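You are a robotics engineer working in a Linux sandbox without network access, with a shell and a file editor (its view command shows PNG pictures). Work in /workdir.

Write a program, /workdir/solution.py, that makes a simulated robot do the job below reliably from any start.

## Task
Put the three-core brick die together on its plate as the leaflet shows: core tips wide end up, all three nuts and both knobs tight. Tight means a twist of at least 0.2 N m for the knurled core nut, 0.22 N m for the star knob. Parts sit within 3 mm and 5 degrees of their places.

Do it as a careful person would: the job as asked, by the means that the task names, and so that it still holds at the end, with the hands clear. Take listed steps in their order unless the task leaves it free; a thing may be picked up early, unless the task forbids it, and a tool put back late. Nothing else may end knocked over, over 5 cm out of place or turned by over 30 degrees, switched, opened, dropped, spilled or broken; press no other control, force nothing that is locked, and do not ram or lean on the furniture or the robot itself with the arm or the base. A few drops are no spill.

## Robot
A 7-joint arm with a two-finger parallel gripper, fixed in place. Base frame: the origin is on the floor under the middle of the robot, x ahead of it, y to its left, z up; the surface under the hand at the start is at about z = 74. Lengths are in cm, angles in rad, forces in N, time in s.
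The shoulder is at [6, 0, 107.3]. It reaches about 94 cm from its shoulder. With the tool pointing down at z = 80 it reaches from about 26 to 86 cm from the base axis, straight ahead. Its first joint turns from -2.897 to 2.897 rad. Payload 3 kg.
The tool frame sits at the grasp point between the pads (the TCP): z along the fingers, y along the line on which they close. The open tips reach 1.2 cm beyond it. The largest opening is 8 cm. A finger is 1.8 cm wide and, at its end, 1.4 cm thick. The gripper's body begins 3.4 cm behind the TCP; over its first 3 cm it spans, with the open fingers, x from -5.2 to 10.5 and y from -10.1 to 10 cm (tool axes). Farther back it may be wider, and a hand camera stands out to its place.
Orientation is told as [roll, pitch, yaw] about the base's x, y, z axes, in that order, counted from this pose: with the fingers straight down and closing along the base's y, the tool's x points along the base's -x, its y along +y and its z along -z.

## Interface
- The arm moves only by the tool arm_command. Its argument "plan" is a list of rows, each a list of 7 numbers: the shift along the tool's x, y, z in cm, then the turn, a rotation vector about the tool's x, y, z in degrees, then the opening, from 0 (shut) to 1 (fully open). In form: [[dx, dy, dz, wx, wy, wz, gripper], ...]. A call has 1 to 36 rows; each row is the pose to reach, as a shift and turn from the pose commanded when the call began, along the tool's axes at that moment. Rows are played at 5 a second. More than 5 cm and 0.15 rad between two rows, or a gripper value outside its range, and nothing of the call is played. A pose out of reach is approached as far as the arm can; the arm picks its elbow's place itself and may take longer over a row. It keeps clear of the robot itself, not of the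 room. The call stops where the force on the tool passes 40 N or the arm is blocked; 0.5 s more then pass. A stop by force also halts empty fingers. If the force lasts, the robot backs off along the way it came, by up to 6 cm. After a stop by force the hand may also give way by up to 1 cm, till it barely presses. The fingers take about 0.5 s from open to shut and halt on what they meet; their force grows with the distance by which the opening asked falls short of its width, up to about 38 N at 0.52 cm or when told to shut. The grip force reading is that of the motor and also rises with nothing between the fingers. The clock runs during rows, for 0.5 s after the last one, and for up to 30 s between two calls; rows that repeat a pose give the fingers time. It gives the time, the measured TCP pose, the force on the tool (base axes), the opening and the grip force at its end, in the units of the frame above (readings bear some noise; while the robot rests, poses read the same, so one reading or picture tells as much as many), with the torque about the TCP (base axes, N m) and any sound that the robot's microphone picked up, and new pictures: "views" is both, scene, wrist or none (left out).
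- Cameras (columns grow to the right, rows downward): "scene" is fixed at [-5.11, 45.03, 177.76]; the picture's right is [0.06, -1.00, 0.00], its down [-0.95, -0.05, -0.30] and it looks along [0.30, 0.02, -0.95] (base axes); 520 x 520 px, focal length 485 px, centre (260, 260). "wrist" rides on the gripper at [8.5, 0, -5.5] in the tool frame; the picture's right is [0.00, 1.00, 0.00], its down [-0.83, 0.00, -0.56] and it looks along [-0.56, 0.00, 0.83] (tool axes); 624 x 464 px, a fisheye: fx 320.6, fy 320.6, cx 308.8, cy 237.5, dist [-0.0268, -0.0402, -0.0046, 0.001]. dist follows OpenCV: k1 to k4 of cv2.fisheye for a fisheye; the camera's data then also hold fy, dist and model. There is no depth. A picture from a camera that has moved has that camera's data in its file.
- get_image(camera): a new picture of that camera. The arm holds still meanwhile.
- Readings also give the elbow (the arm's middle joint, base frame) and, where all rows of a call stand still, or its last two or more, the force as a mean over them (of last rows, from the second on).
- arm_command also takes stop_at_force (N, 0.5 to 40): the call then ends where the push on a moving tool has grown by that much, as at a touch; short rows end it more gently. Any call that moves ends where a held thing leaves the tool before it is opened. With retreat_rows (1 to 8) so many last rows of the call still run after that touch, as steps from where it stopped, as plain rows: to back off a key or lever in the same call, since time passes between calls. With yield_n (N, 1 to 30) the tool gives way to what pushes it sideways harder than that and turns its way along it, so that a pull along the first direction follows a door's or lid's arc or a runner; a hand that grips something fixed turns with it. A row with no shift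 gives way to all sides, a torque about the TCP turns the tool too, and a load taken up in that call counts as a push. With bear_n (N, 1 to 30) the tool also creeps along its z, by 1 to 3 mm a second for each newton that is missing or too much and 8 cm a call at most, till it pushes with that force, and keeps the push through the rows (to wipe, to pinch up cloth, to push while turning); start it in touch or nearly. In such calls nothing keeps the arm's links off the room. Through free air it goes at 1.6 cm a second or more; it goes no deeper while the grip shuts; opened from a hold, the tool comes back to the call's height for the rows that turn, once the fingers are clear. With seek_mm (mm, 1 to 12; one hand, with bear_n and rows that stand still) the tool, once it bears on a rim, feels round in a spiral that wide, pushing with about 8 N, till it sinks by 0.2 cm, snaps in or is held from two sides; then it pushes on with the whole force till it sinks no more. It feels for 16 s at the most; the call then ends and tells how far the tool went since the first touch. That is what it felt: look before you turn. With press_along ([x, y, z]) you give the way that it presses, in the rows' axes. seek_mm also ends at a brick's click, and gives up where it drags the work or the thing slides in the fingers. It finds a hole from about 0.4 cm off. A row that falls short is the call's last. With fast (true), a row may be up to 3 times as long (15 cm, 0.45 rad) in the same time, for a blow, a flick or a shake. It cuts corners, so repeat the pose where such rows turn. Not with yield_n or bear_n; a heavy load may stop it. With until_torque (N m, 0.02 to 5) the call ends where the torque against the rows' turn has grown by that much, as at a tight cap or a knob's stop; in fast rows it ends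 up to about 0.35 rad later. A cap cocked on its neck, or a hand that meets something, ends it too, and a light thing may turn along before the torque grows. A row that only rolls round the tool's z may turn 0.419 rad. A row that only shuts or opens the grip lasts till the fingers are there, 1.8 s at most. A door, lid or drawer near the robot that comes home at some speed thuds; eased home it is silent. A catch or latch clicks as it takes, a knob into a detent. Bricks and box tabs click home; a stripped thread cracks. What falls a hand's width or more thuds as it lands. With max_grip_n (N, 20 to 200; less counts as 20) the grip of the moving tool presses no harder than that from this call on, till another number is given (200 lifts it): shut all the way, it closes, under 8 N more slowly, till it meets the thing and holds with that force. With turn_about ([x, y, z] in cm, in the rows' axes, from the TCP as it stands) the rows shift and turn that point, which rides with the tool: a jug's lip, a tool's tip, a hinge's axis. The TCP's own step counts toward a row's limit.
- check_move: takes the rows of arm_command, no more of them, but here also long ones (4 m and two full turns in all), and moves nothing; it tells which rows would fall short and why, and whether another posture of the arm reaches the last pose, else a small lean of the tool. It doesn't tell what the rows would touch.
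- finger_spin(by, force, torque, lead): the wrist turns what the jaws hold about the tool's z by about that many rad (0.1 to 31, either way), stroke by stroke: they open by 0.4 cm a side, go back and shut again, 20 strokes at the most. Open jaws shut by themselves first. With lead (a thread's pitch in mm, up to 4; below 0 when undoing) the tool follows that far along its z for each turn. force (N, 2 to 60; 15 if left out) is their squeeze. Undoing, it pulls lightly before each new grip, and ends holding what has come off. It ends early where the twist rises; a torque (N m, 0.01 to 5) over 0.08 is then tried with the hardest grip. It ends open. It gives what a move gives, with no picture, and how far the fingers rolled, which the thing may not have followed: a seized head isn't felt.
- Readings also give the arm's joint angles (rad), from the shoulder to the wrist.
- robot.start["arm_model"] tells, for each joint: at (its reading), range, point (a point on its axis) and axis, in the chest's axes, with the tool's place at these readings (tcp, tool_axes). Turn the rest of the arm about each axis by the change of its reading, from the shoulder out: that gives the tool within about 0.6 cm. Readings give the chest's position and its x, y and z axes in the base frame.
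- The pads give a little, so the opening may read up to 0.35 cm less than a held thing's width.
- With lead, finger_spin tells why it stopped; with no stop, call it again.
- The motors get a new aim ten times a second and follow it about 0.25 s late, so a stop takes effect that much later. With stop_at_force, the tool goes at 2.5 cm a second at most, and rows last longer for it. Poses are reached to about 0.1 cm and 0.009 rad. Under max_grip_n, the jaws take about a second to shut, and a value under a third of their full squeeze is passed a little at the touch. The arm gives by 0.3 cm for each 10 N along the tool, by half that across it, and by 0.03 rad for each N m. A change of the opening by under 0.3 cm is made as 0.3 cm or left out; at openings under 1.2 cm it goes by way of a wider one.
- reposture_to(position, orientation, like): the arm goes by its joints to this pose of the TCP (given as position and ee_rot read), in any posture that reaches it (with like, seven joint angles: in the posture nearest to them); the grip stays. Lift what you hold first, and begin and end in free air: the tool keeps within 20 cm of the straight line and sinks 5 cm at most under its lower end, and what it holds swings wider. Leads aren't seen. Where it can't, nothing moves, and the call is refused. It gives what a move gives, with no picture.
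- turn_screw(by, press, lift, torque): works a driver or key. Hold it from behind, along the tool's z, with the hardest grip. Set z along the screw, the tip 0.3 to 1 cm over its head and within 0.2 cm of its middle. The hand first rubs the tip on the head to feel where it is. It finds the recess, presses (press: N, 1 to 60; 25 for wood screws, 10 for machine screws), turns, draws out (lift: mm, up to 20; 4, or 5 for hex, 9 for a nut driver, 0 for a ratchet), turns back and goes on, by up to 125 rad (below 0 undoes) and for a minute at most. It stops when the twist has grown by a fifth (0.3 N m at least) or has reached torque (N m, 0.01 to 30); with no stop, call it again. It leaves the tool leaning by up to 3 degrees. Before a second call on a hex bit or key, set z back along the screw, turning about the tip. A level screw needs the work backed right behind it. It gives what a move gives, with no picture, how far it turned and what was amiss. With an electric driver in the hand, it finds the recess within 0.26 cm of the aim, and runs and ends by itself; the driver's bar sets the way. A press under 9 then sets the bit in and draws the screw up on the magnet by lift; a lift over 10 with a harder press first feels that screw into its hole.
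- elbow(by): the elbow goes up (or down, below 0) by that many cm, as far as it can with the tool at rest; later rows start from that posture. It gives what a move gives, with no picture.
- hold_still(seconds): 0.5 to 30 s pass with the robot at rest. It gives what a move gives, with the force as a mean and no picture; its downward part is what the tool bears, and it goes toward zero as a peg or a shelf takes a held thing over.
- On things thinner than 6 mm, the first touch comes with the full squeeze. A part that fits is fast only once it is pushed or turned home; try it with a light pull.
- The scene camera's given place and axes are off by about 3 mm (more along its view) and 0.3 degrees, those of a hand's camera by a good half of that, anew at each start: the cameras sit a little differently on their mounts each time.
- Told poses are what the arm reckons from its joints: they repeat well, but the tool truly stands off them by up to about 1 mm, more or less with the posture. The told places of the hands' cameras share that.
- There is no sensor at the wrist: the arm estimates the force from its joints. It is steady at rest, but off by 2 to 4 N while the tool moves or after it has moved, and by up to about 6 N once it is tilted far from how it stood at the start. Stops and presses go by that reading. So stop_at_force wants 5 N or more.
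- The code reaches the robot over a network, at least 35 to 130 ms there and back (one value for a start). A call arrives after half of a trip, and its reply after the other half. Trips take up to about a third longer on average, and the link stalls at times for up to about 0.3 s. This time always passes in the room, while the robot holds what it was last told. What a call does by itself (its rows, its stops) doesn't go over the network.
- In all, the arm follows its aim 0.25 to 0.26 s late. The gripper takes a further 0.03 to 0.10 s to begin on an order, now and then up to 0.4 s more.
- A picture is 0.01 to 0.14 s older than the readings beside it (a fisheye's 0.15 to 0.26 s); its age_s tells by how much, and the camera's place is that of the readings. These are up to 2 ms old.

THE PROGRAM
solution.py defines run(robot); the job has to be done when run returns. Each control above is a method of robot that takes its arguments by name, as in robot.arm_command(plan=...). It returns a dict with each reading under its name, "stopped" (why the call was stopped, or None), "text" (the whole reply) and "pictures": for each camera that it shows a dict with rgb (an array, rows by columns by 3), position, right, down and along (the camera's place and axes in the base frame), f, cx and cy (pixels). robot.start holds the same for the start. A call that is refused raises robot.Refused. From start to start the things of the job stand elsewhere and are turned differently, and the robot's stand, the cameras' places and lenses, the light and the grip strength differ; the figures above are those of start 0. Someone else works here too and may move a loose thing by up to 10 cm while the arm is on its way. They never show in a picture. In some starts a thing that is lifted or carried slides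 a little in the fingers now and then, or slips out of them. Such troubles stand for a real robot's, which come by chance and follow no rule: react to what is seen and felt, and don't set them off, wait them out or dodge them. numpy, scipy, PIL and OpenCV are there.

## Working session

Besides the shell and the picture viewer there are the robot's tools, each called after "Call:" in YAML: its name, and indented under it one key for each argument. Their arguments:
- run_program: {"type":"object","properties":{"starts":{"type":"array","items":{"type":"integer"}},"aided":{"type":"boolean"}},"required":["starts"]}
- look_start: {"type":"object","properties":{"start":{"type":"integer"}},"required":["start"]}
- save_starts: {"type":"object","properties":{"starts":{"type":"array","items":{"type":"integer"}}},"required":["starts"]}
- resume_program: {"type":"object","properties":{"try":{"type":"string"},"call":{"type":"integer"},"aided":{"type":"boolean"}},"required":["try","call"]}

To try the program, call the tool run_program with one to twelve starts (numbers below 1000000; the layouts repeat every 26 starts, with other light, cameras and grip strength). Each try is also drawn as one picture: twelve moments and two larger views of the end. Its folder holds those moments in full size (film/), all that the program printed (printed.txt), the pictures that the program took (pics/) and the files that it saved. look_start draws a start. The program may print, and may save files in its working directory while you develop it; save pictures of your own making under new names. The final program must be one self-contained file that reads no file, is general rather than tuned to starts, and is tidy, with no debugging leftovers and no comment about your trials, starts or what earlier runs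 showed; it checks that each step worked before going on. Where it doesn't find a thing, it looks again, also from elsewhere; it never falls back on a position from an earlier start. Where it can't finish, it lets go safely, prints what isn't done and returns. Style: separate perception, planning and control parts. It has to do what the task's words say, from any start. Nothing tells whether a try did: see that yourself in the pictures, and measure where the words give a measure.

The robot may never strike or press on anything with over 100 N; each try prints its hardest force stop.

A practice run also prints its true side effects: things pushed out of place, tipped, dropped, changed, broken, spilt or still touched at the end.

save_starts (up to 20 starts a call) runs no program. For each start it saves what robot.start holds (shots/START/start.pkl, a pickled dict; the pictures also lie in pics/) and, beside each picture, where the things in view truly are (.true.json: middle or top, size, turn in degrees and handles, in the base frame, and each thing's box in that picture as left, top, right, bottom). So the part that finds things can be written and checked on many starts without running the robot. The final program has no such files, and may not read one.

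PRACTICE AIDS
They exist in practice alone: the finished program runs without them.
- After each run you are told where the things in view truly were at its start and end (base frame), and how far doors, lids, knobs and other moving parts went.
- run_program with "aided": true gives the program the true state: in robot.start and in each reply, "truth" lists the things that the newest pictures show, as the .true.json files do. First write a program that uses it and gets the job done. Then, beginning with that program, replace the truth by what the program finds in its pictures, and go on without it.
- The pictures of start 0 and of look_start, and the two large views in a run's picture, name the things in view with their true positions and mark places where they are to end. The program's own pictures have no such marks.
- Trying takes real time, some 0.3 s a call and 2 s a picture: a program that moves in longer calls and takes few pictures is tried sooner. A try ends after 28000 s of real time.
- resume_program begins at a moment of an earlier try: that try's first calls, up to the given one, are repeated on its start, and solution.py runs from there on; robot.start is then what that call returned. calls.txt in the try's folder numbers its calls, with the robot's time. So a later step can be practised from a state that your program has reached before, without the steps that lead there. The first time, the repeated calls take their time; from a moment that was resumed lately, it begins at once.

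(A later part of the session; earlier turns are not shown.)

View /workdir/tmp/s0.png

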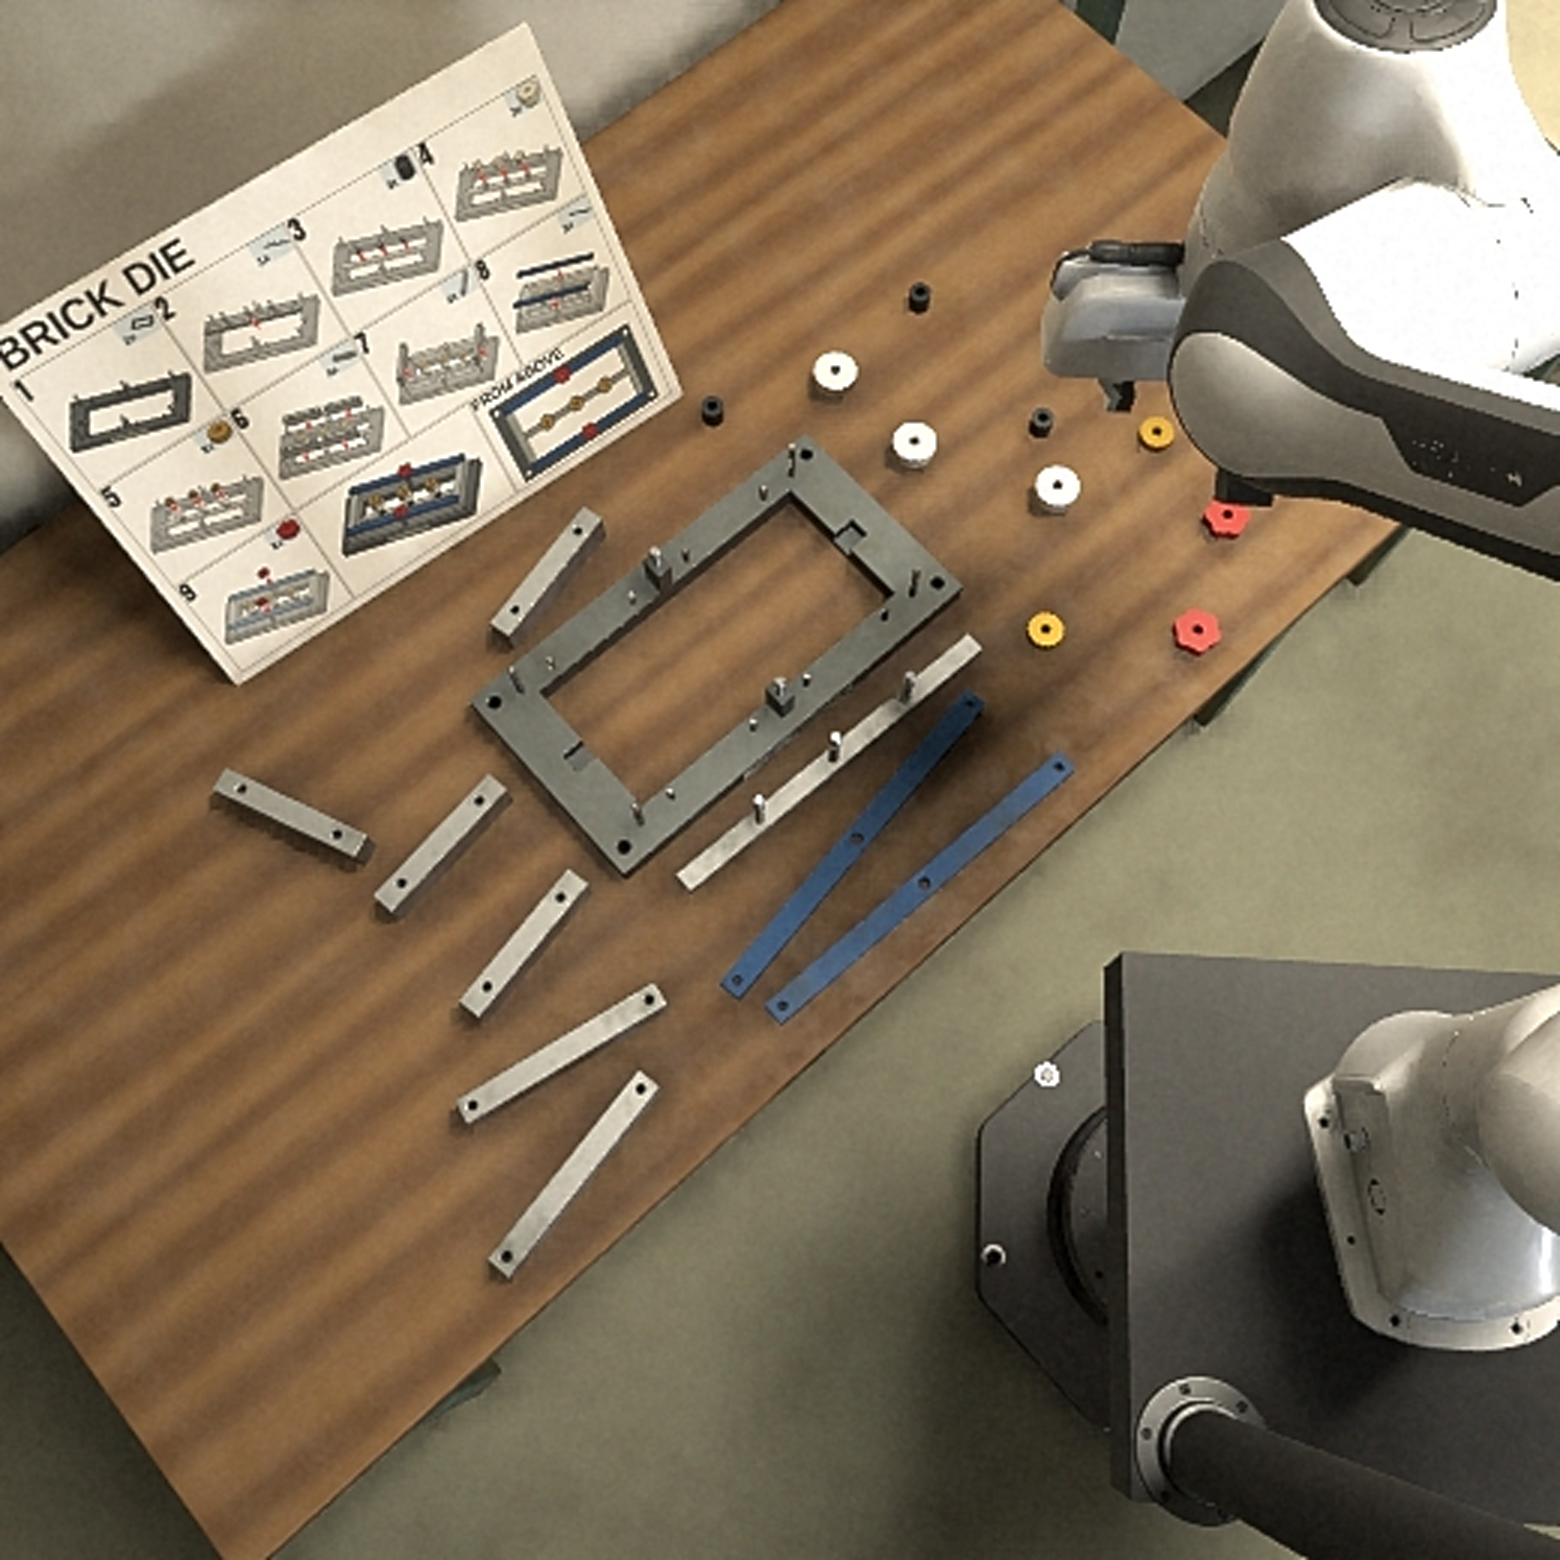

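View /workdir/tmp/sheet0.png

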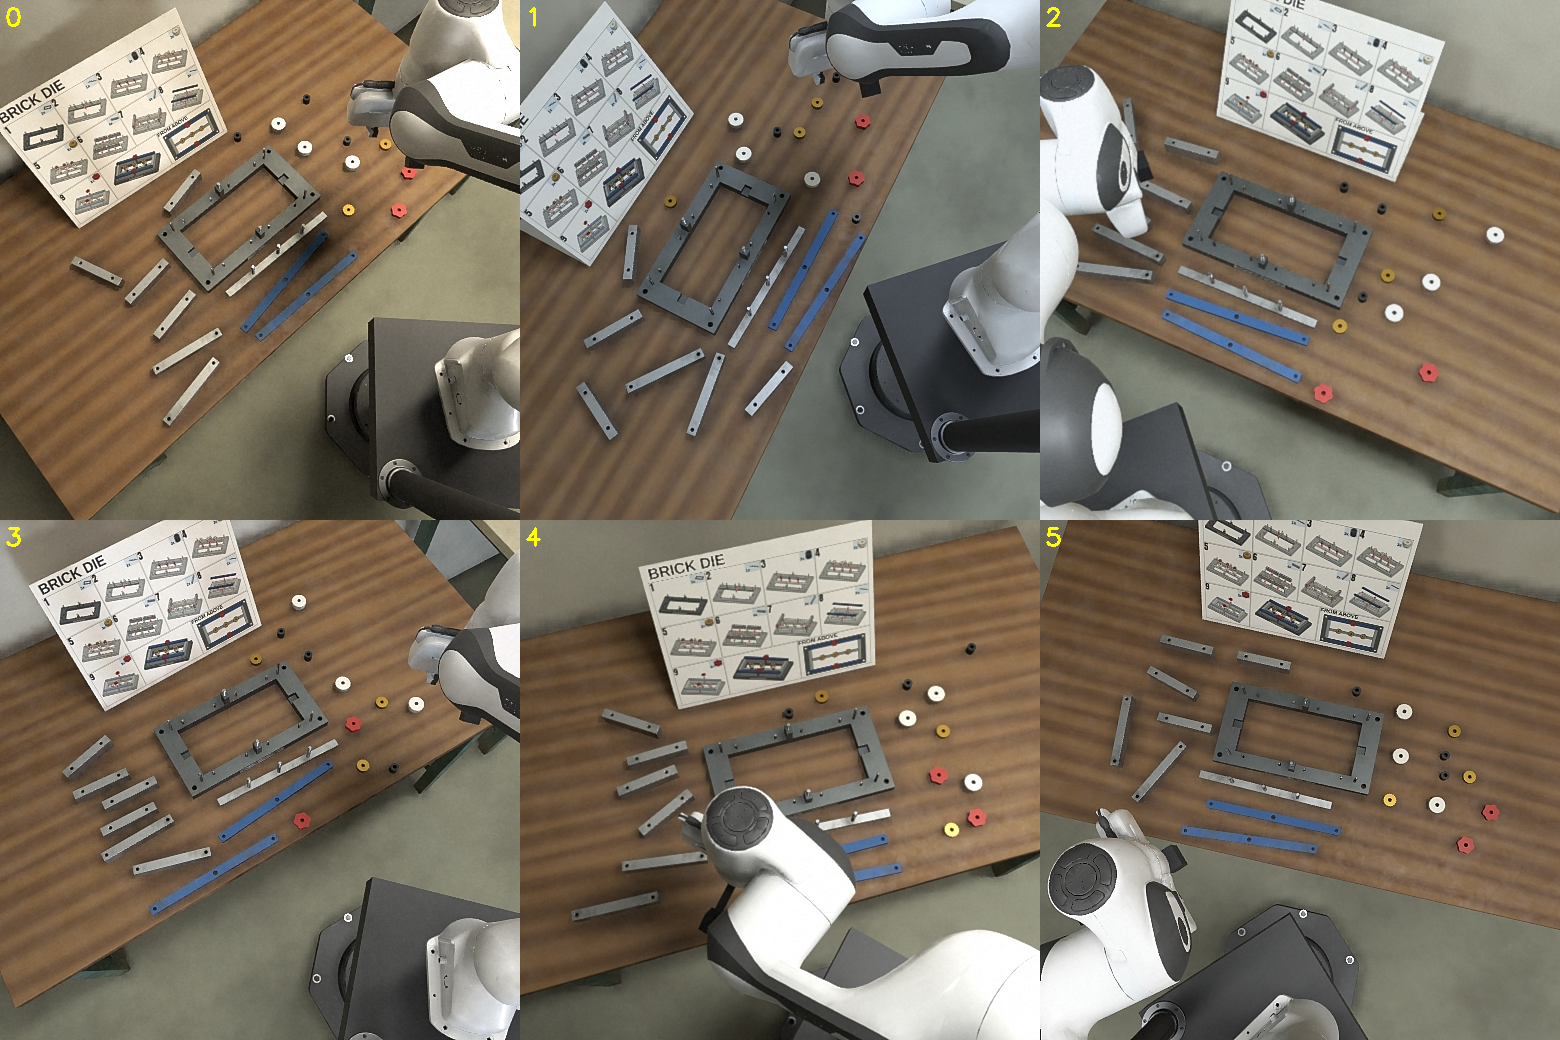

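View /workdir/tmp/sheet1.png

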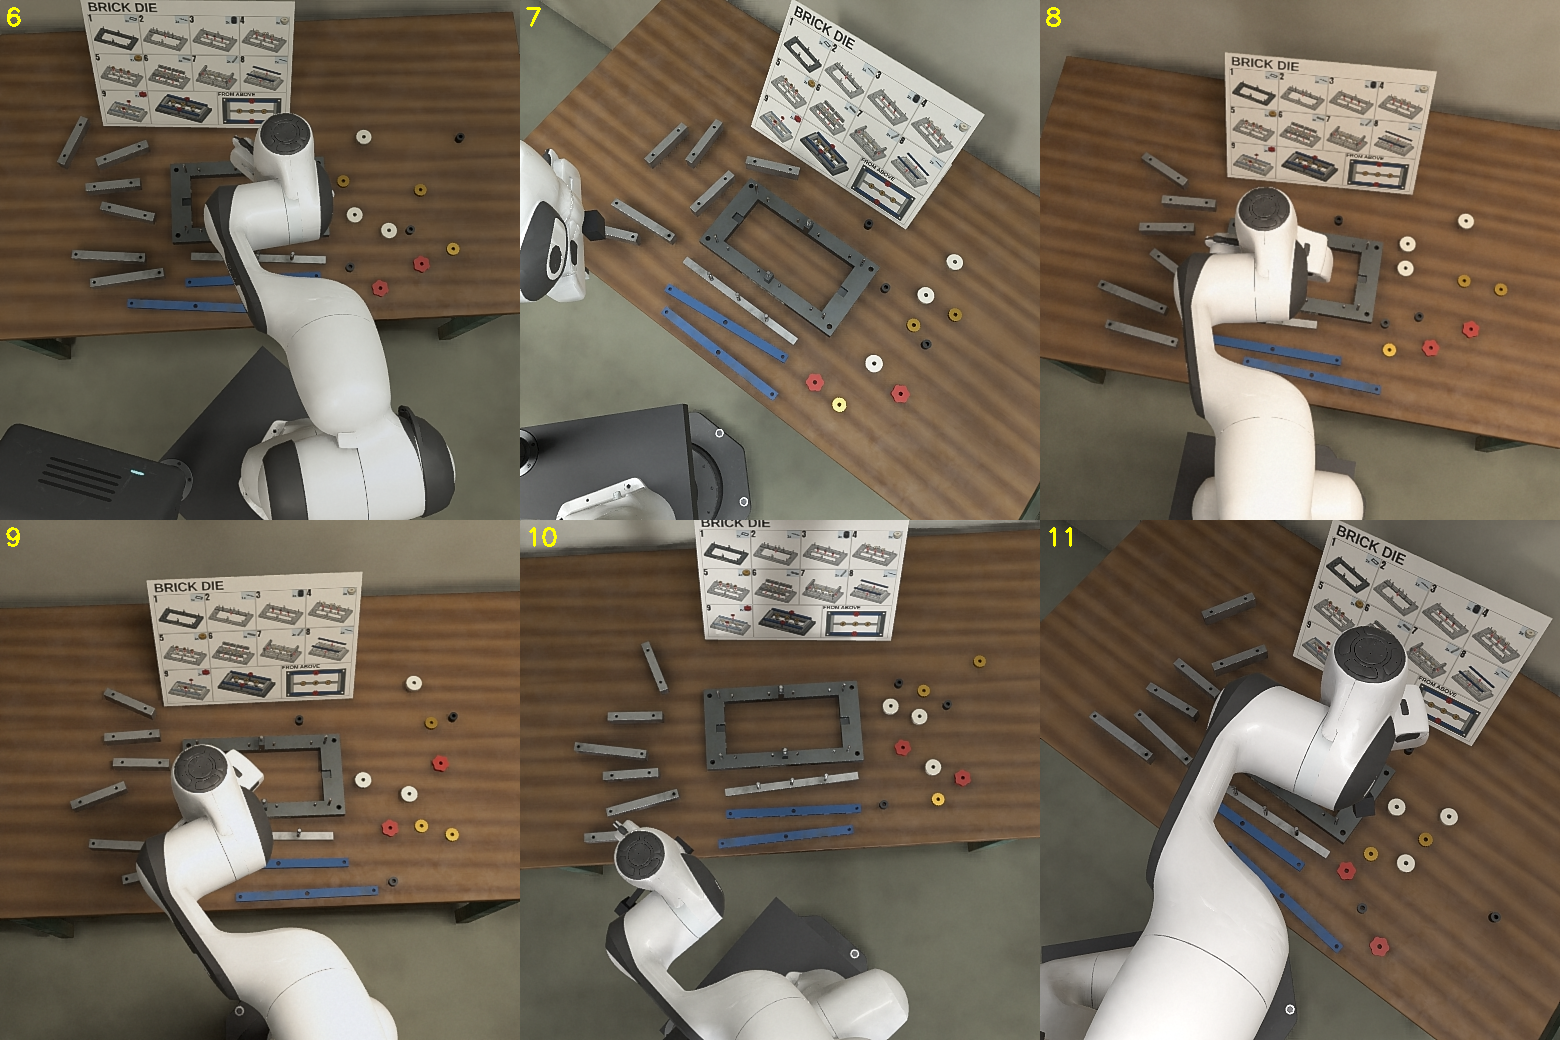

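View /workdir/tmp/sheet2.png

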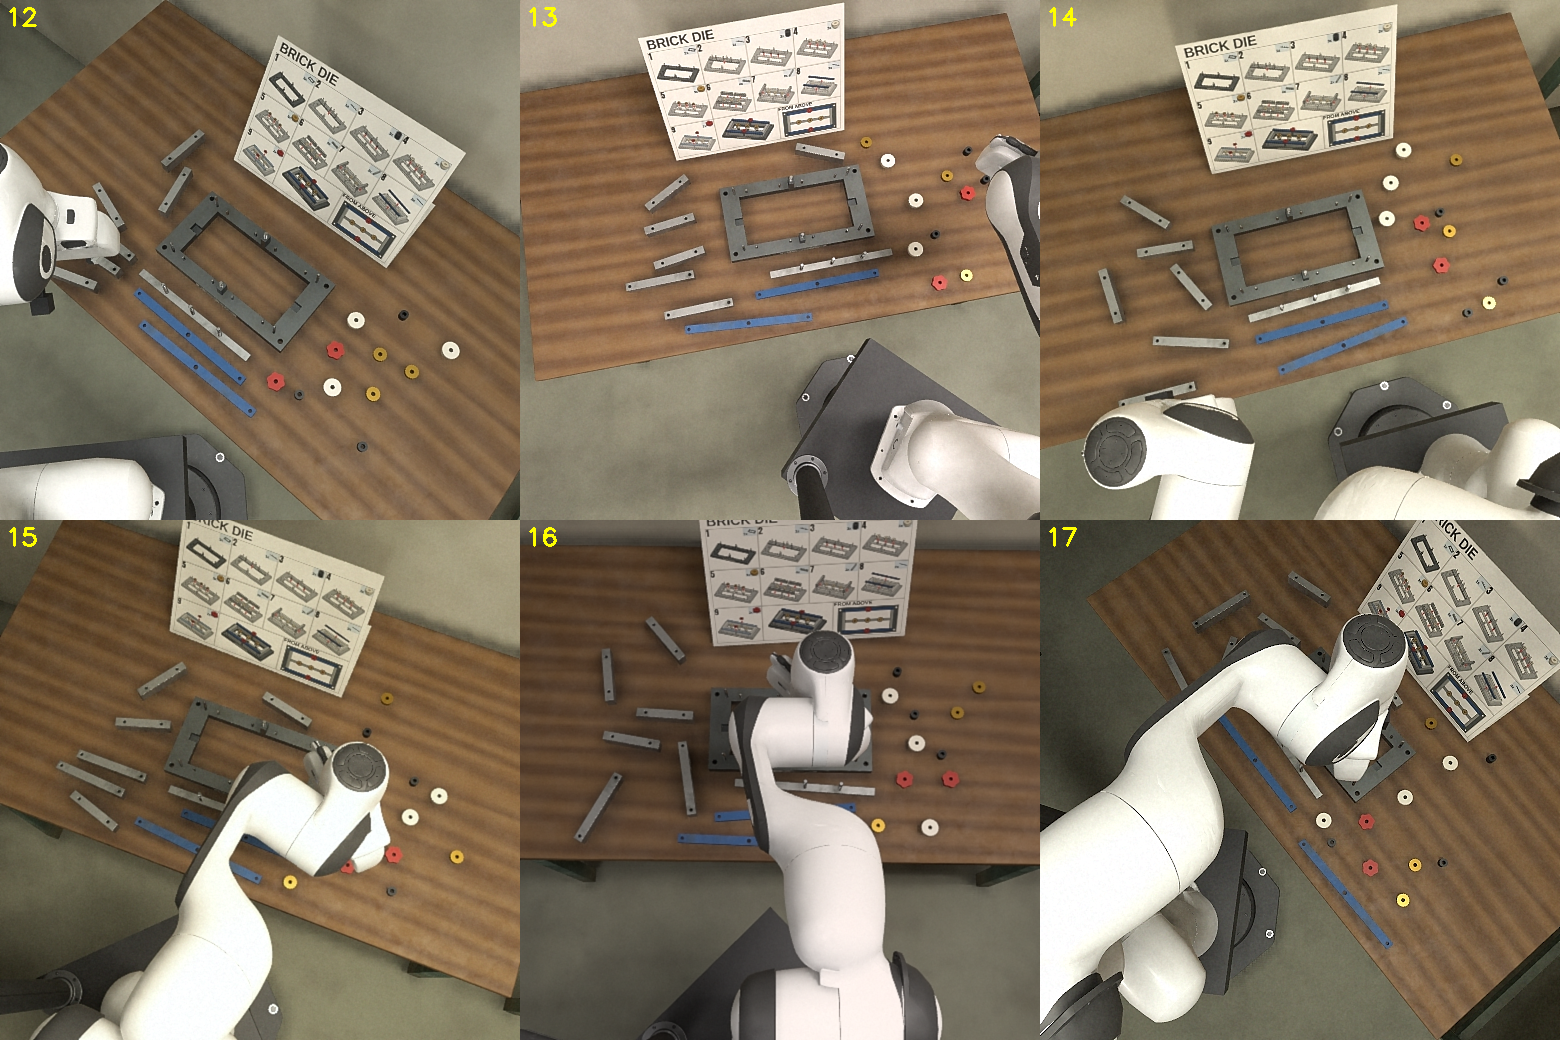

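```bash
cd /workdir; python3 -c "
import json,collections
for i in range(20):
    d=collections.defaultdict(set);n=collections.Counter()
    for c in ['scene']:
        t=json.load(open(f'shots/{i}/pics/000_{c}.true.json'))
        for th in t['things']:
            d[th['name']].add((tuple(th['size']),tuple(th['foot_top_z']),th['tilt']));n[th['name']]+=1
            ks=set(th.keys())-{'name','centre','size','yaw','tilt','foot_top_z','box'}
            if ks: print(th)
    print(i,{k:(n[k],list(v)) for k,v in d.items()} if i<3 else {k:(n[k],[a[0] for a in v], list(v)[0][1][0]) for k,v in d.items()})
"
```

```text
0 {'core bridge': (1, [((29.0, 1.6, 6.2), (74.0, 80.2), 0)]), 'core sleeve': (3, [((1.8, 1.8, 1.8), (74.0, 75.8), 0)]), 'core tip': (3, [((3.4, 3.4, 2.2), (74.0, 76.2), 0)]), 'short liner': (4, [((11.9, 1.8, 3.0), (74.0, 77.0), 0)]), 'long liner': (2, [((15.6, 1.8, 3.0), (74.0, 77.0), 0)]), 'clamp bar': (2, [((29.0, 1.8, 1.0), (74.0, 75.0), 0)]), 'knurled core nut': (1, [((2.7, 2.7, 1.3), (74.0, 75.3), 0)])}
1 {'core bridge': (1, [((29.0, 1.6, 6.2), (74.0, 80.2), 0)]), 'core sleeve': (3, [((1.8, 1.8, 1.8), (74.0, 75.8), 0)]), 'core tip': (3, [((3.4, 3.4, 2.2), (74.0, 76.2), 0)]), 'short liner': (4, [((11.9, 1.8, 3.0), (74.0, 77.0), 0)]), 'long liner': (2, [((15.6, 1.8, 3.0), (74.0, 77.0), 0)]), 'clamp bar': (2, [((29.0, 1.8, 1.0), (74.0, 75.0), 0)]), 'knurled core nut': (1, [((2.7, 2.7, 1.3), (74.0, 75.3), 0)])}
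2 {'core bridge': (1, [((29.0, 1.6, 6.2), (74.0, 80.2), 0)]), 'core sleeve': (3, [((1.8, 1.8, 1.8), (74.0, 75.8), 0)]), 'core tip': (3, [((3.4, 3.4, 2.2), (74.0, 76.2), 0)]), 'short liner': (4, [((11.9, 1.8, 3.0), (74.0, 77.0), 0)]), 'long liner': (2, [((15.6, 1.8, 3.0), (74.0, 77.0), 0)]), 'clamp bar': (2, [((29.0, 1.8, 1.0), (74.0, 75.0), 0)]), 'knurled core nut': (1, [((2.7, 2.7, 1.3), (74.0, 75.3), 0)])}
3 {'core bridge': (1, [(29.0, 1.6, 6.2)], 74.0), 'core sleeve': (3, [(1.8, 1.8, 1.8)], 74.0), 'core tip': (3, [(3.4, 3.4, 2.2)], 74.0), 'short liner': (4, [(11.9, 1.8, 3.0)], 74.0), 'long liner': (2, [(15.6, 1.8, 3.0)], 74.0), 'clamp bar': (2, [(29.0, 1.8, 1.0)], 74.0), 'knurled core nut': (1, [(2.7, 2.7, 1.3)], 74.0)}
4 {'core bridge': (1, [(29.0, 1.6, 6.2)], 74.0), 'core sleeve': (3, [(1.8, 1.8, 1.8)], 74.0), 'core tip': (3, [(3.4, 3.4, 2.2)], 74.0), 'short liner': (4, [(11.9, 1.8, 3.0)], 74.0), 'long liner': (2, [(15.6, 1.8, 3.0)], 74.0), 'clamp bar': (2, [(29.0, 1.8, 1.0)], 74.0), 'knurled core nut': (1, [(2.7, 2.7, 1.3)], 74.0)}
5 {'core bridge': (1, [(29.0, 1.6, 6.2)], 74.0), 'core sleeve': (3, [(1.8, 1.8, 1.8)], 74.0), 'core tip': (3, [(3.4, 3.4, 2.2)], 74.0), 'short liner': (4, [(11.9, 1.8, 3.0)], 74.0), 'long liner': (2, [(15.6, 1.8, 3.0)], 74.0), 'clamp bar': (2, [(29.0, 1.8, 1.0)], 74.0), 'knurled core nut': (1, [(2.7, 2.7, 1.3)], 74.0)}
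6 {'core bridge': (1, [(29.0, 1.6, 6.2)], 74.0), 'core sleeve': (3, [(1.8, 1.8, 1.8)], 74.0), 'core tip': (3, [(3.4, 3.4, 2.2)], 74.0), 'short liner': (4, [(11.9, 1.8, 3.0)], 74.0), 'long liner': (2, [(15.6, 1.8, 3.0)], 74.0), 'clamp bar': (2, [(29.0, 1.8, 1.0)], 74.0), 'knurled core nut': (1, [(2.7, 2.7, 1.3)], 74.0)}
7 {'core bridge': (1, [(29.0, 1.6, 6.2)], 74.0), 'core sleeve': (3, [(1.8, 1.8, 1.8)], 74.0), 'core tip': (3, [(3.4, 3.4, 2.2)], 74.0), 'short liner': (4, [(11.9, 1.8, 3.0)], 74.0), 'long liner': (2, [(15.6, 1.8, 3.0)], 74.0), 'clamp bar': (2, [(29.0, 1.8, 1.0)], 74.0), 'knurled core nut': (1, [(2.7, 2.7, 1.3)], 74.0)}
8 {'core bridge': (1, [(29.0, 1.6, 6.2)], 74.0), 'core sleeve': (3, [(1.8, 1.8, 1.8)], 74.0), 'core tip': (3, [(3.4, 3.4, 2.2)], 74.0), 'short liner': (4, [(11.9, 1.8, 3.0)], 74.0), 'long liner': (2, [(15.6, 1.8, 3.0)], 74.0), 'clamp bar': (2, [(29.0, 1.8, 1.0)], 74.0), 'knurled core nut': (1, [(2.7, 2.7, 1.3)], 74.0)}
9 {'core bridge': (1, [(29.0, 1.6, 6.2)], 74.0), 'core sleeve': (3, [(1.8, 1.8, 1.8)], 74.0), 'core tip': (3, [(3.4, 3.4, 2.2)], 74.0), 'short liner': (4, [(11.9, 1.8, 3.0)], 74.0), 'long liner': (2, [(15.6, 1.8, 3.0)], 74.0), 'clamp bar': (2, [(29.0, 1.8, 1.0)], 74.0), 'knurled core nut': (1, [(2.7, 2.7, 1.3)], 74.0)}
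10 {'core bridge': (1, [(29.0, 1.6, 6.2)], 74.0), 'core sleeve': (3, [(1.8, 1.8, 1.8)], 74.0), 'core tip': (3, [(3.4, 3.4, 2.2)], 74.0), 'short liner': (4, [(11.9, 1.8, 3.0)], 74.0), 'long liner': (2, [(15.6, 1.8, 3.0)], 74.0), 'clamp bar': (2, [(29.0, 1.8, 1.0)], 74.0), 'knurled core nut': (1, [(2.7, 2.7, 1.3)], 74.0)}
11 {'core bridge': (1, [(29.0, 1.6, 6.2)], 74.0), 'core sleeve': (3, [(1.8, 1.8, 1.8)], 74.0), 'core tip': (3, [(3.4, 3.4, 2.2)], 74.0), 'short liner': (4, [(11.9, 1.8, 3.0)], 74.0), 'long liner': (2, [(15.6, 1.8, 3.0)], 74.0), 'clamp bar': (2, [(29.0, 1.8, 1.0)], 74.0), 'knurled core nut': (1, [(2.7, 2.7, 1.3)], 74.0)}
12 {'core bridge': (1, [(29.0, 1.6, 6.2)], 74.0), 'core sleeve': (3, [(1.8, 1.8, 1.8)], 74.0), 'core tip': (3, [(3.4, 3.4, 2.2)], 74.0), 'short liner': (4, [(11.9, 1.8, 3.0)], 74.0), 'long liner': (2, [(15.6, 1.8, 3.0)], 74.0), 'clamp bar': (2, [(29.0, 1.8, 1.0)], 74.0), 'knurled core nut': (1, [(2.7, 2.7, 1.3)], 74.0)}
13 {'core bridge': (1, [(29.0, 1.6, 6.2)], 74.0), 'core sleeve': (3, [(1.8, 1.8, 1.8)], 74.0), 'core tip': (3, [(3.4, 3.4, 2.2)], 74.0), 'short liner': (4, [(11.9, 1.8, 3.0)], 74.0), 'long liner': (2, [(15.6, 1.8, 3.0)], 74.0), 'clamp bar': (2, [(29.0, 1.8, 1.0)], 74.0), 'knurled core nut': (1, [(2.7, 2.7, 1.3)], 74.0)}
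14 {'core bridge': (1, [(29.0, 1.6, 6.2)], 74.0), 'core sleeve': (3, [(1.8, 1.8, 1.8)], 74.0), 'core tip': (3, [(3.4, 3.4, 2.2)], 74.0), 'short liner': (4, [(11.9, 1.8, 3.0)], 74.0), 'long liner': (2, [(15.6, 1.8, 3.0)], 74.0), 'clamp bar': (2, [(29.0, 1.8, 1.0)], 74.0), 'knurled core nut': (1, [(2.7, 2.7, 1.3)], 74.0)}
15 {'core bridge': (1, [(29.0, 1.6, 6.2)], 74.0), 'core sleeve': (3, [(1.8, 1.8, 1.8)], 74.0), 'core tip': (3, [(3.4, 3.4, 2.2)], 74.0), 'short liner': (4, [(11.9, 1.8, 3.0)], 74.0), 'long liner': (2, [(15.6, 1.8, 3.0)], 74.0), 'clamp bar': (2, [(29.0, 1.8, 1.0)], 74.0), 'knurled core nut': (1, [(2.7, 2.7, 1.3)], 74.0)}
16 {'core bridge': (1, [(29.0, 1.6, 6.2)], 74.0), 'core sleeve': (3, [(1.8, 1.8, 1.8)], 74.0), 'core tip': (3, [(3.4, 3.4, 2.2)], 74.0), 'short liner': (4, [(11.9, 1.8, 3.0)], 74.0), 'long liner': (2, [(15.6, 1.8, 3.0)], 74.0), 'clamp bar': (2, [(29.0, 1.8, 1.0)], 74.0), 'knurled core nut': (1, [(2.7, 2.7, 1.3)], 74.0)}
17 {'core bridge': (1, [(29.0, 1.6, 6.2)], 74.0), 'core sleeve': (3, [(1.8, 1.8, 1.8)], 74.0), 'core tip': (3, [(3.4, 3.4, 2.2)], 74.0), 'short liner': (4, [(11.9, 1.8, 3.0)], 74.0), 'long liner': (2, [(15.6, 1.8, 3.0)], 74.0), 'clamp bar': (2, [(29.0, 1.8, 1.0)], 74.0), 'knurled core nut': (1, [(2.7, 2.7, 1.3)], 74.0)}
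18 {'core bridge': (1, [(29.0, 1.6, 6.2)], 74.0), 'core sleeve': (3, [(1.8, 1.8, 1.8)], 74.0), 'core tip': (3, [(3.4, 3.4, 2.2)], 74.0), 'short liner': (4, [(11.9, 1.8, 3.0)], 74.0), 'long liner': (2, [(15.6, 1.8, 3.0)], 74.0), 'clamp bar': (2, [(29.0, 1.8, 1.0)], 74.0), 'knurled core nut': (1, [(2.7, 2.7, 1.3)], 74.0)}
19 {'core bridge': (1, [(29.0, 1.6, 6.2)], 74.0), 'core sleeve': (3, [(1.8, 1.8, 1.8)], 74.0), 'core tip': (3, [(3.4, 3.4, 2.2)], 74.0), 'short liner': (4, [(11.9, 1.8, 3.0)], 74.0), 'long liner': (2, [(15.6, 1.8, 3.0)], 74.0), 'clamp bar': (2, [(29.0, 1.8, 1.0)], 74.0), 'knurled core nut': (1, [(2.7, 2.7, 1.3)], 74.0)}
```

Call:
save_starts:
  starts: [20,21,22,23,24,25]

```text
shots/20: start.pkl, pics/000_scene.true.json, pics/000_wrist.true.json
shots/21: start.pkl, pics/000_scene.true.json, pics/000_wrist.true.json
shots/22: start.pkl, pics/000_scene.true.json, pics/000_wrist.true.json
shots/23: start.pkl, pics/000_scene.true.json, pics/000_wrist.true.json
shots/24: start.pkl, pics/000_scene.true.json, pics/000_wrist.true.json
shots/25: start.pkl, pics/000_scene.true.json, pics/000_wrist.true.json
```

```bash
mkdir -p /workdir/dev && cd /workdir && cat > dev/base.py <<'EOF'
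import math, pickle, time
import numpy as np, cv2
from scipy.spatial.transform import Rotation as Rot

R0 = np.diag([-1.0, 1.0, -1.0])
def rot_from_rpy(rpy): return Rot.from_euler('xyz', rpy).as_matrix() @ R0
def rpy_from_rot(R): return Rot.from_matrix(R @ R0.T).as_euler('xyz')
def down(yaw, pitch=0.0):
    return Rot.from_euler('xyz', [0, pitch, yaw]).as_matrix() @ R0

class Arm:
    def __init__(s, robot):
        s.r = robot; s.last = robot.start; s.grip = 1.0; s.n = 0
        s.p = np.array(s.last['position'], float); s.R = rot_from_rpy(s.last['ee_rot'])
    def rows(s, p, R, step=3.0, turn=0.13, g=None):
        d = s.R.T @ (np.asarray(p, float) - s.p)
        w = Rot.from_matrix(s.R.T @ R).as_rotvec()
        n = max(1, int(math.ceil(max(np.linalg.norm(d) / step, np.linalg.norm(w) / turn))))
        g = s.grip if g is None else g
        return [list(d * k / n) + list(np.degrees(w) * k / n) + [g] for k in range(1, n + 1)]
    def move(s, p, R=None, g=None, step=3.0, views=None, hold=0, **kw):
        R = s.R if R is None else R
        rows = s.rows(p, R, step, g=g)
        if len(rows) + hold > 36:
            half = Rot.from_rotvec(Rot.from_matrix(s.R.T @ R).as_rotvec() / 2).as_matrix()
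            s.move((s.p + np.asarray(p)) / 2, s.R @ half, g, step, **kw)
            return s.move(p, R, g, step, views, hold, **kw)
        rows += [rows[-1]] * hold
        if g is not None: s.grip = g
        if views: kw['views'] = views
        s.last = s.r.arm_command(plan=[[float(v) for v in r] for r in rows], **kw)
        if s.last['stopped']:
            s.sync()
        else:
            s.p = np.asarray(p, float); s.R = R
        return s.last
    def sync(s):
        s.p = np.array(s.last['position'], float); s.R = rot_from_rpy(s.last['ee_rot'])
    def snap(s, name, cam='wrist'):
        r = s.r.get_image(camera=cam)
        pickle.dump({'reply': r, 'last': s.last}, open(name + '.pkl', 'wb'))
        return r
EOF
python3 - <<'EOF'
import pickle,numpy as np
s=pickle.load(open('/workdir/shots/0/start.pkl','rb'))
c=s['pictures']['scene']
def g(u,v,z):
    d=c['along']+c['right']*(u-c['cx'])/c['f']+c['down']*(v-c['cy'])/c['f']
    return c['position']+d*(z-c['position'][2])/d[2]
for n,(u,v),z in [('pl',(470,703),76),('pl',(806,436),76),('pl',(962,586),76),('pl',(625,872),76),('lf',(236,685),74),('lf',(682,397),74),('lft',(526,22),95),('lft',(526,22),100)]:
    print(n,g(u/3,v/3,z))
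EOF
```

```text
pl [31.49583421 70.28386667 76.        ]
pl [55.44202405 46.44906921 76.        ]
pl [43.14850559 33.85463909 76.        ]
pl [19.25542021 57.59041816 76.        ]
lf [32.64669667 88.78734109 74.        ]
lf [59.64598826 56.75330998 74.        ]
lft [76.36666639 67.85545059 95.        ]
lft [ 71.44419983  66.47643594 100.        ]
```

```bash
cd /workdir && cat > dev/exp1.py <<'EOF'

def run(robot):
    a = Arm(robot)
    yaw = math.radians(40)
    n = np.array([math.cos(yaw), math.sin(yaw), 0]); t = np.array([-n[1], n[0], 0])
    c = np.array([46.1, 72.8, 0])
    k = 0
    for z, back in ((97, -1), (88, 3)):
        for s in ((-13, 0, 13) if z == 97 else (13, 0, -13)):
            p = c - n * back + t * s + [0, 0, z]
            if k == 0: a.move(p - n * 12 + [0, 0, 3], down(yaw, -0.3))
            r = a.move(p, down(yaw, -0.3), hold=1, stop_at_force=10) if False else a.move(p - n * 3, down(yaw, -0.3), hold=1)
            print(r['text'])
            a.snap(f'leaf{k}'); k += 1
    yaw = math.radians(45)
    n = np.array([math.cos(yaw), math.sin(yaw), 0]); t = np.array([-n[1], n[0], 0])
    c = np.array([37.3, 52.0, 0])
    k = 0
    for s, f, z in ((0, -3, 92), (-12, 4, 85), (0, 4, 85), (12, 4, 85), (12, -9, 85), (0, -9, 85), (-12, -9, 85), (-8,-16,85),(0,-16,85),(8,-24,84),(0,-24,84)):
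        r = a.move(c + n * f + t * s + [0, 0, z], down(yaw), hold=1)
        a.snap(f'plate{k}'); k += 1
    print(r['text']); print(r.keys())
    r = a.snap('scene', 'scene'); print(r.keys(), r['text'])
EOF
cat dev/base.py dev/exp1.py > solution.py
```

```text
(no output)
```

Call:
run_program:
  starts: [0]
  aided: true

```text
start 0: the program ran to its end; ended at 34 s after 36 calls; force stops 0; side effects: none; picture: runs/003_start0/film.png
truly, at the start (base frame, cm): core bridge middle [29.5, 43.1, 77.1], turned -46.0 degrees; core sleeve middle [59.0, 27.5, 74.9], turned 134.0 degrees; core tip middle [56.0, 37.8, 75.1], turned 156.0 degrees; core sleeve middle [58.6, 54.0, 74.9], turned 96.0 degrees; core tip middle [52.7, 26.4, 75.1], turned -63.0 degrees; core sleeve middle [70.3, 37.6, 74.9], turned -25.0 degrees; core tip middle [62.2, 44.3, 75.1], turned 128.0 degrees; short liner middle [14.1, 64.2, 75.5], turned -34.0 degrees; short liner middle [21.1, 71.0, 75.5], turned -37.0 degrees; short liner middle [22.7, 82.2, 75.5], turned -112.0 degrees; short liner middle [42.9, 65.6, 75.5], turned -31.0 degrees; long liner middle [6.6, 60.8, 75.5], turned -56.0 degrees; clamp bar middle [20.3, 36.1, 74.5], turned -46.0 degrees; long liner middle [-1.2, 59.2, 75.5], turned 145.0 degrees; clamp bar middle [23.5, 41.1, 74.5], turned -36.0 degrees; knurled core nut middle [40.8, 27.3, 74.6], turned 109.0 degrees
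truly, at the end (base frame, cm): core bridge middle [29.5, 43.1, 77.1], turned -46.0 degrees; core sleeve middle [59.0, 27.5, 74.9], turned 134.0 degrees; core tip middle [56.0, 37.8, 75.1], turned 156.0 degrees; core sleeve middle [58.6, 54.0, 74.9], turned 96.0 degrees; core tip middle [52.7, 26.4, 75.1], turned -63.0 degrees; core sleeve middle [70.3, 37.6, 74.9], turned -25.0 degrees; core tip middle [62.2, 44.3, 75.1], turned 128.0 degrees; short liner middle [14.1, 64.2, 75.5], turned -34.0 degrees; short liner middle [21.1, 71.0, 75.5], turned -37.0 degrees; short liner middle [22.7, 82.2, 75.5], turned -112.0 degrees; short liner middle [42.9, 65.6, 75.5], turned -31.0 degrees; long liner middle [6.6, 60.8, 75.5], turned -56.0 degrees; clamp bar middle [20.3, 36.1, 74.5], turned -46.0 degrees; long liner middle [-1.2, 59.2, 75.5], turned 145.0 degrees; clamp bar middle [23.5, 41.1, 74.5], turned -36.0 degrees; knurled core nut middle [40.8, 27.3, 74.6], turned 109.0 degrees
, 79.27, 96.94]
ee_rot: [0.003, -0.299, 0.696]
ft_force: [1.2, -1.3, 0.8]
torque: [0.1, 0.04, 0.12]
gripper_width: 8.0
gripper_force: 0.0
joint angles: [1.19, 1.225, 0.11, 0.45, -0.264, 1.213, 0.578]
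elbow: [17.22, 30.49, 110.3]
out of reach, approached as far as the arm can: row 5 (row 5: the arm is stretched; short by 2.7 cm and 0.0 rad)
joints allow a turn about the tool's z of: [1.571, -4.189]
chest position: [0.0, -0.01, 107.28]
chest axes: [[1.0, 0.0001, 0.0], [-0.0001, 1.0, 0.0], [0.0, 0.0, 1.0]]
time: 10.0
position: [34.68, 76.66, 88.0]
ee_rot: [0.002, -0.297, 0.695]
ft_force: [0.3, -0.1, 1.3]
torque: [0.02, 0.0, 0.08]
gripper_width: 8.0
gripper_force: 0.0
joint angles: [1.203, 0.983, 0.051, 1.117, -0.265, 0.799, 0.691]
elbow: [16.68, 28.9, 118.0]
joints allow a turn about the tool's z of: [1.571, -4.538]
chest position: [0.0, -0.01, 107.28]
chest axes: [[1.0, 0.0, 0.0], [0.0, 1.0, 0.0], [0.0, 0.0, 1.0]]
time: 11.8
position: [43.08, 66.73, 88.03]
ee_rot: [0.004, -0.3, 0.696]
ft_force: [-0.2, 0.5, -0.2]
torque: [-0.07, -0.04, 0.01]
gripper_width: 8.0
gripper_force: 0.1
joint angles: [1.025, 0.764, 0.059, 1.518, -0.258, 0.592, 0.56]
elbow: [20.0, 24.02, 124.4]
joints allow a turn about the tool's z of: [2.094, -4.538]
chest position: [0.0, -0.01, 107.28]
chest axes: [[1.0, -0.0001, 0.0], [0.0001, 1.0, 0.0], [0.0, 0.0, 1.0]]
time: 13.7
position: [51.43, 56.75, 87.95]
ee_rot: [0.004, -0.3, 0.698]
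ft_force: [0.0, 0.3, -0.6]
torque: [-0.09, -0.05, 0.14]
gripper_width: 8.0
gripper_force: 0.2
joint angles: [0.82, 0.658, 0.086, 1.719, -0.223, 0.478, 0.365]
elbow: [23.09, 19.4, 127.29]
joints allow a turn about the tool's z of: [2.443, -4.363]
chest position: [0.0, -0.01, 107.28]
chest axes: [[1.0, -0.0001, 0.0], [0.0001, 1.0, 0.0], [0.0, 0.0, 1.0]]
time: 33.6
position: [21.9, 32.85, 83.93]
ee_rot: [0.002, 0.0, 0.789]
ft_force: [0.6, 0.1, 0.4]
torque: [-0.04, 0.01, 0.11]
gripper_width: 8.0
gripper_force: 0.1
joint angles: [0.798, 0.005, 0.321, 2.834, 0.0, 0.302, 0.33]
elbow: [9.7, 7.49, 138.9]
joints allow a turn about the tool's z of: [1.745, -3.84]
chest position: [0.0, -0.02, 107.28]
chest axes: [[1.0, -0.0001, 0.0], [0.0001, 1.0, 0.0], [0.0, 0.0, 1.0]]
dict_keys(['stopped', 'text', 'time', 'position', 'ee_rot', 'ft_force', 'torque', 'gripper_width', 'gripper_force', 'joint angles', 'elbow', "joints allow a turn about the tool's z of", 'chest position', 'chest axes', 'truth', 'pictures'])
dict_keys(['stopped', 'text', 'taken', 'truth', 'pictures']) taken
```

```bash
cd /workdir; ls runs/003_start0 runs/003_start0/pics | head -80; cat runs/003_start0/calls.txt | head -5; python3 - <<'EOF'
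import pickle,cv2,numpy as np,glob
d='runs/003_start0/'
fs=glob.glob(d+'**/leaf*.pkl',recursive=True);print(fs)
import os
d=os.path.dirname(fs[0])+'/'
ims=[pickle.load(open(d+f'leaf{k}.pkl','rb'))['reply']['pictures']['wrist']['rgb'][:,:,::-1] for k in range(6)]
cv2.imwrite('tmp/a.png',np.vstack([np.hstack(ims[2::-1]),np.hstack(ims[3:])]))
EOF
```

```text
runs/003_start0:
calls.txt
film
film.png
leaf0.pkl
leaf1.pkl
leaf2.pkl
leaf3.pkl
leaf4.pkl
leaf5.pkl
pics
plate0.pkl
plate1.pkl
plate10.pkl
plate2.pkl
plate3.pkl
plate4.pkl
plate5.pkl
plate6.pkl
plate7.pkl
plate8.pkl
plate9.pkl
printed.txt
scene.pkl
solution.py

runs/003_start0/pics:
000_scene.json
000_scene.png
000_wrist.json
000_wrist.png
003_wrist.json
003_wrist.png
006_wrist.json
006_wrist.png
008_wrist.json
008_wrist.png
010_wrist.json
010_wrist.png
013_wrist.json
013_wrist.png
015_wrist.json
015_wrist.png
017_wrist.json
017_wrist.png
020_wrist.json
020_wrist.png
022_wrist.json
022_wrist.png
024_wrist.json
024_wrist.png
027_wrist.json
027_wrist.png
029_wrist.json
029_wrist.png
031_wrist.json
031_wrist.png
034_wrist.json
034_wrist.png
036_wrist.json
036_wrist.png
038_wrist.json
038_wrist.png
040_wrist.json
040_wrist.png
041_scene.json
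041_scene.png
1 2.8 s arm_command
2 4.3 s arm_command
3 4.4 s get_image
4 6.2 s arm_command
5 6.3 s get_image
['runs/003_start0/leaf2.pkl', 'runs/003_start0/leaf1.pkl', 'runs/003_start0/leaf4.pkl', 'runs/003_start0/leaf5.pkl', 'runs/003_start0/leaf0.pkl', 'runs/003_start0/leaf3.pkl']
```

View /workdir/tmp/a.png

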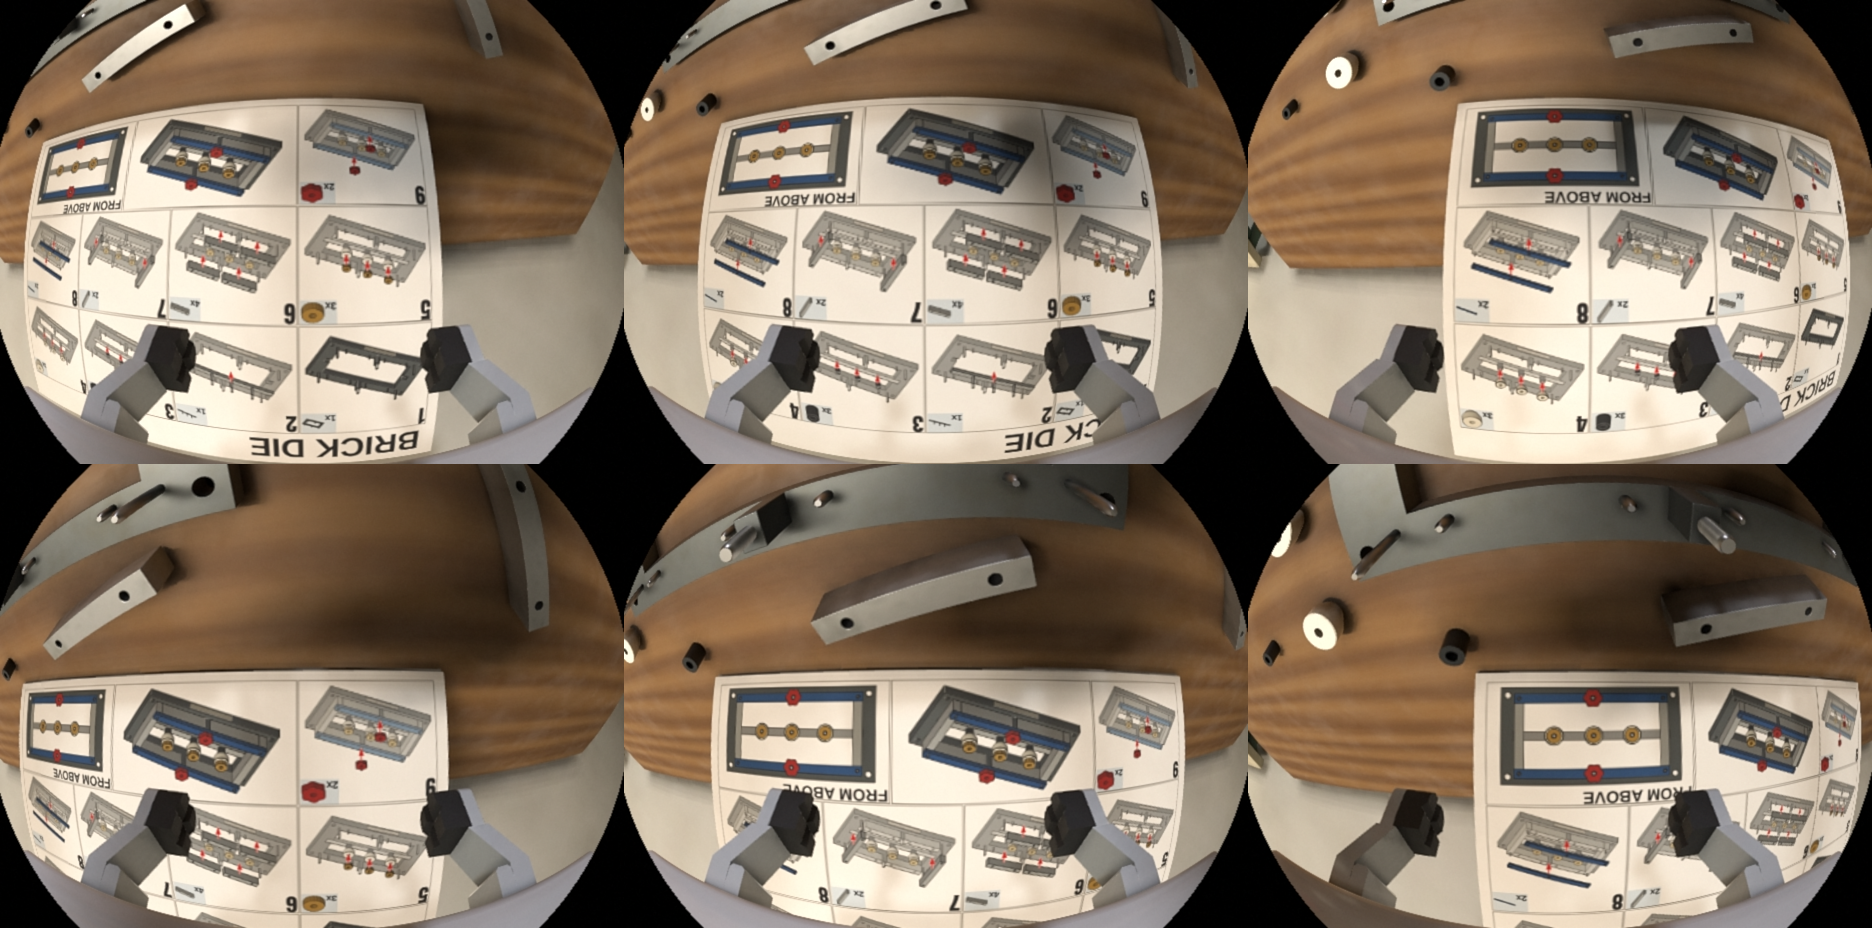

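```bash
cd /workdir; cat > dev/cam.py <<'EOF'
import numpy as np, cv2, pickle
class Cam:
    def __init__(s, pic):
        s.rgb = pic['rgb']; s.pos = np.array(pic['position'], float)
        s.M = np.array([pic['right'], pic['down'], pic['along']], float)
        u,_,vt=np.linalg.svd(s.M); s.M=u@vt
        s.f = pic['f']; s.fy = pic.get('fy', s.f); s.c = np.array([pic['cx'], pic['cy']]); s.k = pic.get('dist')
    def proj(s, P):
        q = (np.asarray(P, float) - s.pos) @ s.M.T
        if s.k is None: xy = q[..., :2] / q[..., 2:]
        else:
            r = np.hypot(q[..., 0], q[..., 1]) + 1e-12; t = np.arctan2(r, q[..., 2]); t2 = t * t; k = s.k
            xy = q[..., :2] * (t * (1 + t2 * (k[0] + t2 * (k[1] + t2 * (k[2] + t2 * k[3])))) / r)[..., None]
        return xy * [s.f, s.fy] + s.c
    def ray(s, uv):
        xy = (np.asarray(uv, float) - s.c) / [s.f, s.fy]
        if s.k is None: q = np.concatenate([xy, np.ones_like(xy[..., :1])], -1)
        else:
            d = np.hypot(xy[..., 0], xy[..., 1]) + 1e-12; t = d.copy(); k = s.k
            for _ in range(20):
                t2 = t * t; t = d / (1 + t2 * (k[0] + t2 * (k[1] + t2 * (k[2] + t2 * k[3]))))
            q = np.concatenate([xy * (np.sin(t) / d)[..., None], np.cos(t)[..., None]], -1)
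        q = q @ s.M
        return q / np.linalg.norm(q, axis=-1, keepdims=True)
    def hit(s, uv, z):
        d = s.ray(uv); return s.pos + d * ((z - s.pos[2]) / d[..., 2])[..., None]
    def plane(s, o, ex, ey, w, h, res):
        X, Y = np.meshgrid((np.arange(int(w / res)) + .5) * res - w / 2, (np.arange(int(h / res)) + .5) * res - h / 2)
        uv = s.proj(np.asarray(o) + X[..., None] * np.asarray(ex) + Y[..., None] * np.asarray(ey)).astype(np.float32)
        return cv2.remap(s.rgb, uv[..., 0], uv[..., 1], cv2.INTER_CUBIC)
def load(f, cam='wrist'):
    return Cam(pickle.load(open(f, 'rb'))['reply']['pictures'][cam])
EOF
python3 - <<'EOF'
import sys; sys.path.insert(0,'dev')
from cam import *
d='runs/003_start0/'
def crop(k,u0,v0,u1,v1,s):
    c=load(d+f'leaf{k}.pkl'); im=c.rgb[v0:v1,u0:u1,::-1][::-1,::-1]
    return cv2.resize(im,None,fx=s,fy=s,interpolation=cv2.INTER_LANCZOS4)
a=crop(4,90,205,490,340,4); b=crop(1,130,205,530,340,4); c=crop(2,190,205,590,440,4)
cv2.imwrite('tmp/a.png',np.vstack([a,b,c[:540]]))
ims=[load(d+f'plate{k}.pkl').rgb[:,:,::-1] for k in range(11)]
cv2.imwrite('tmp/b.png',np.vstack([np.hstack(ims[0:3]),np.hstack(ims[3:6]),np.hstack(ims[8:11])]))
EOF
```

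```text
(no output)
```

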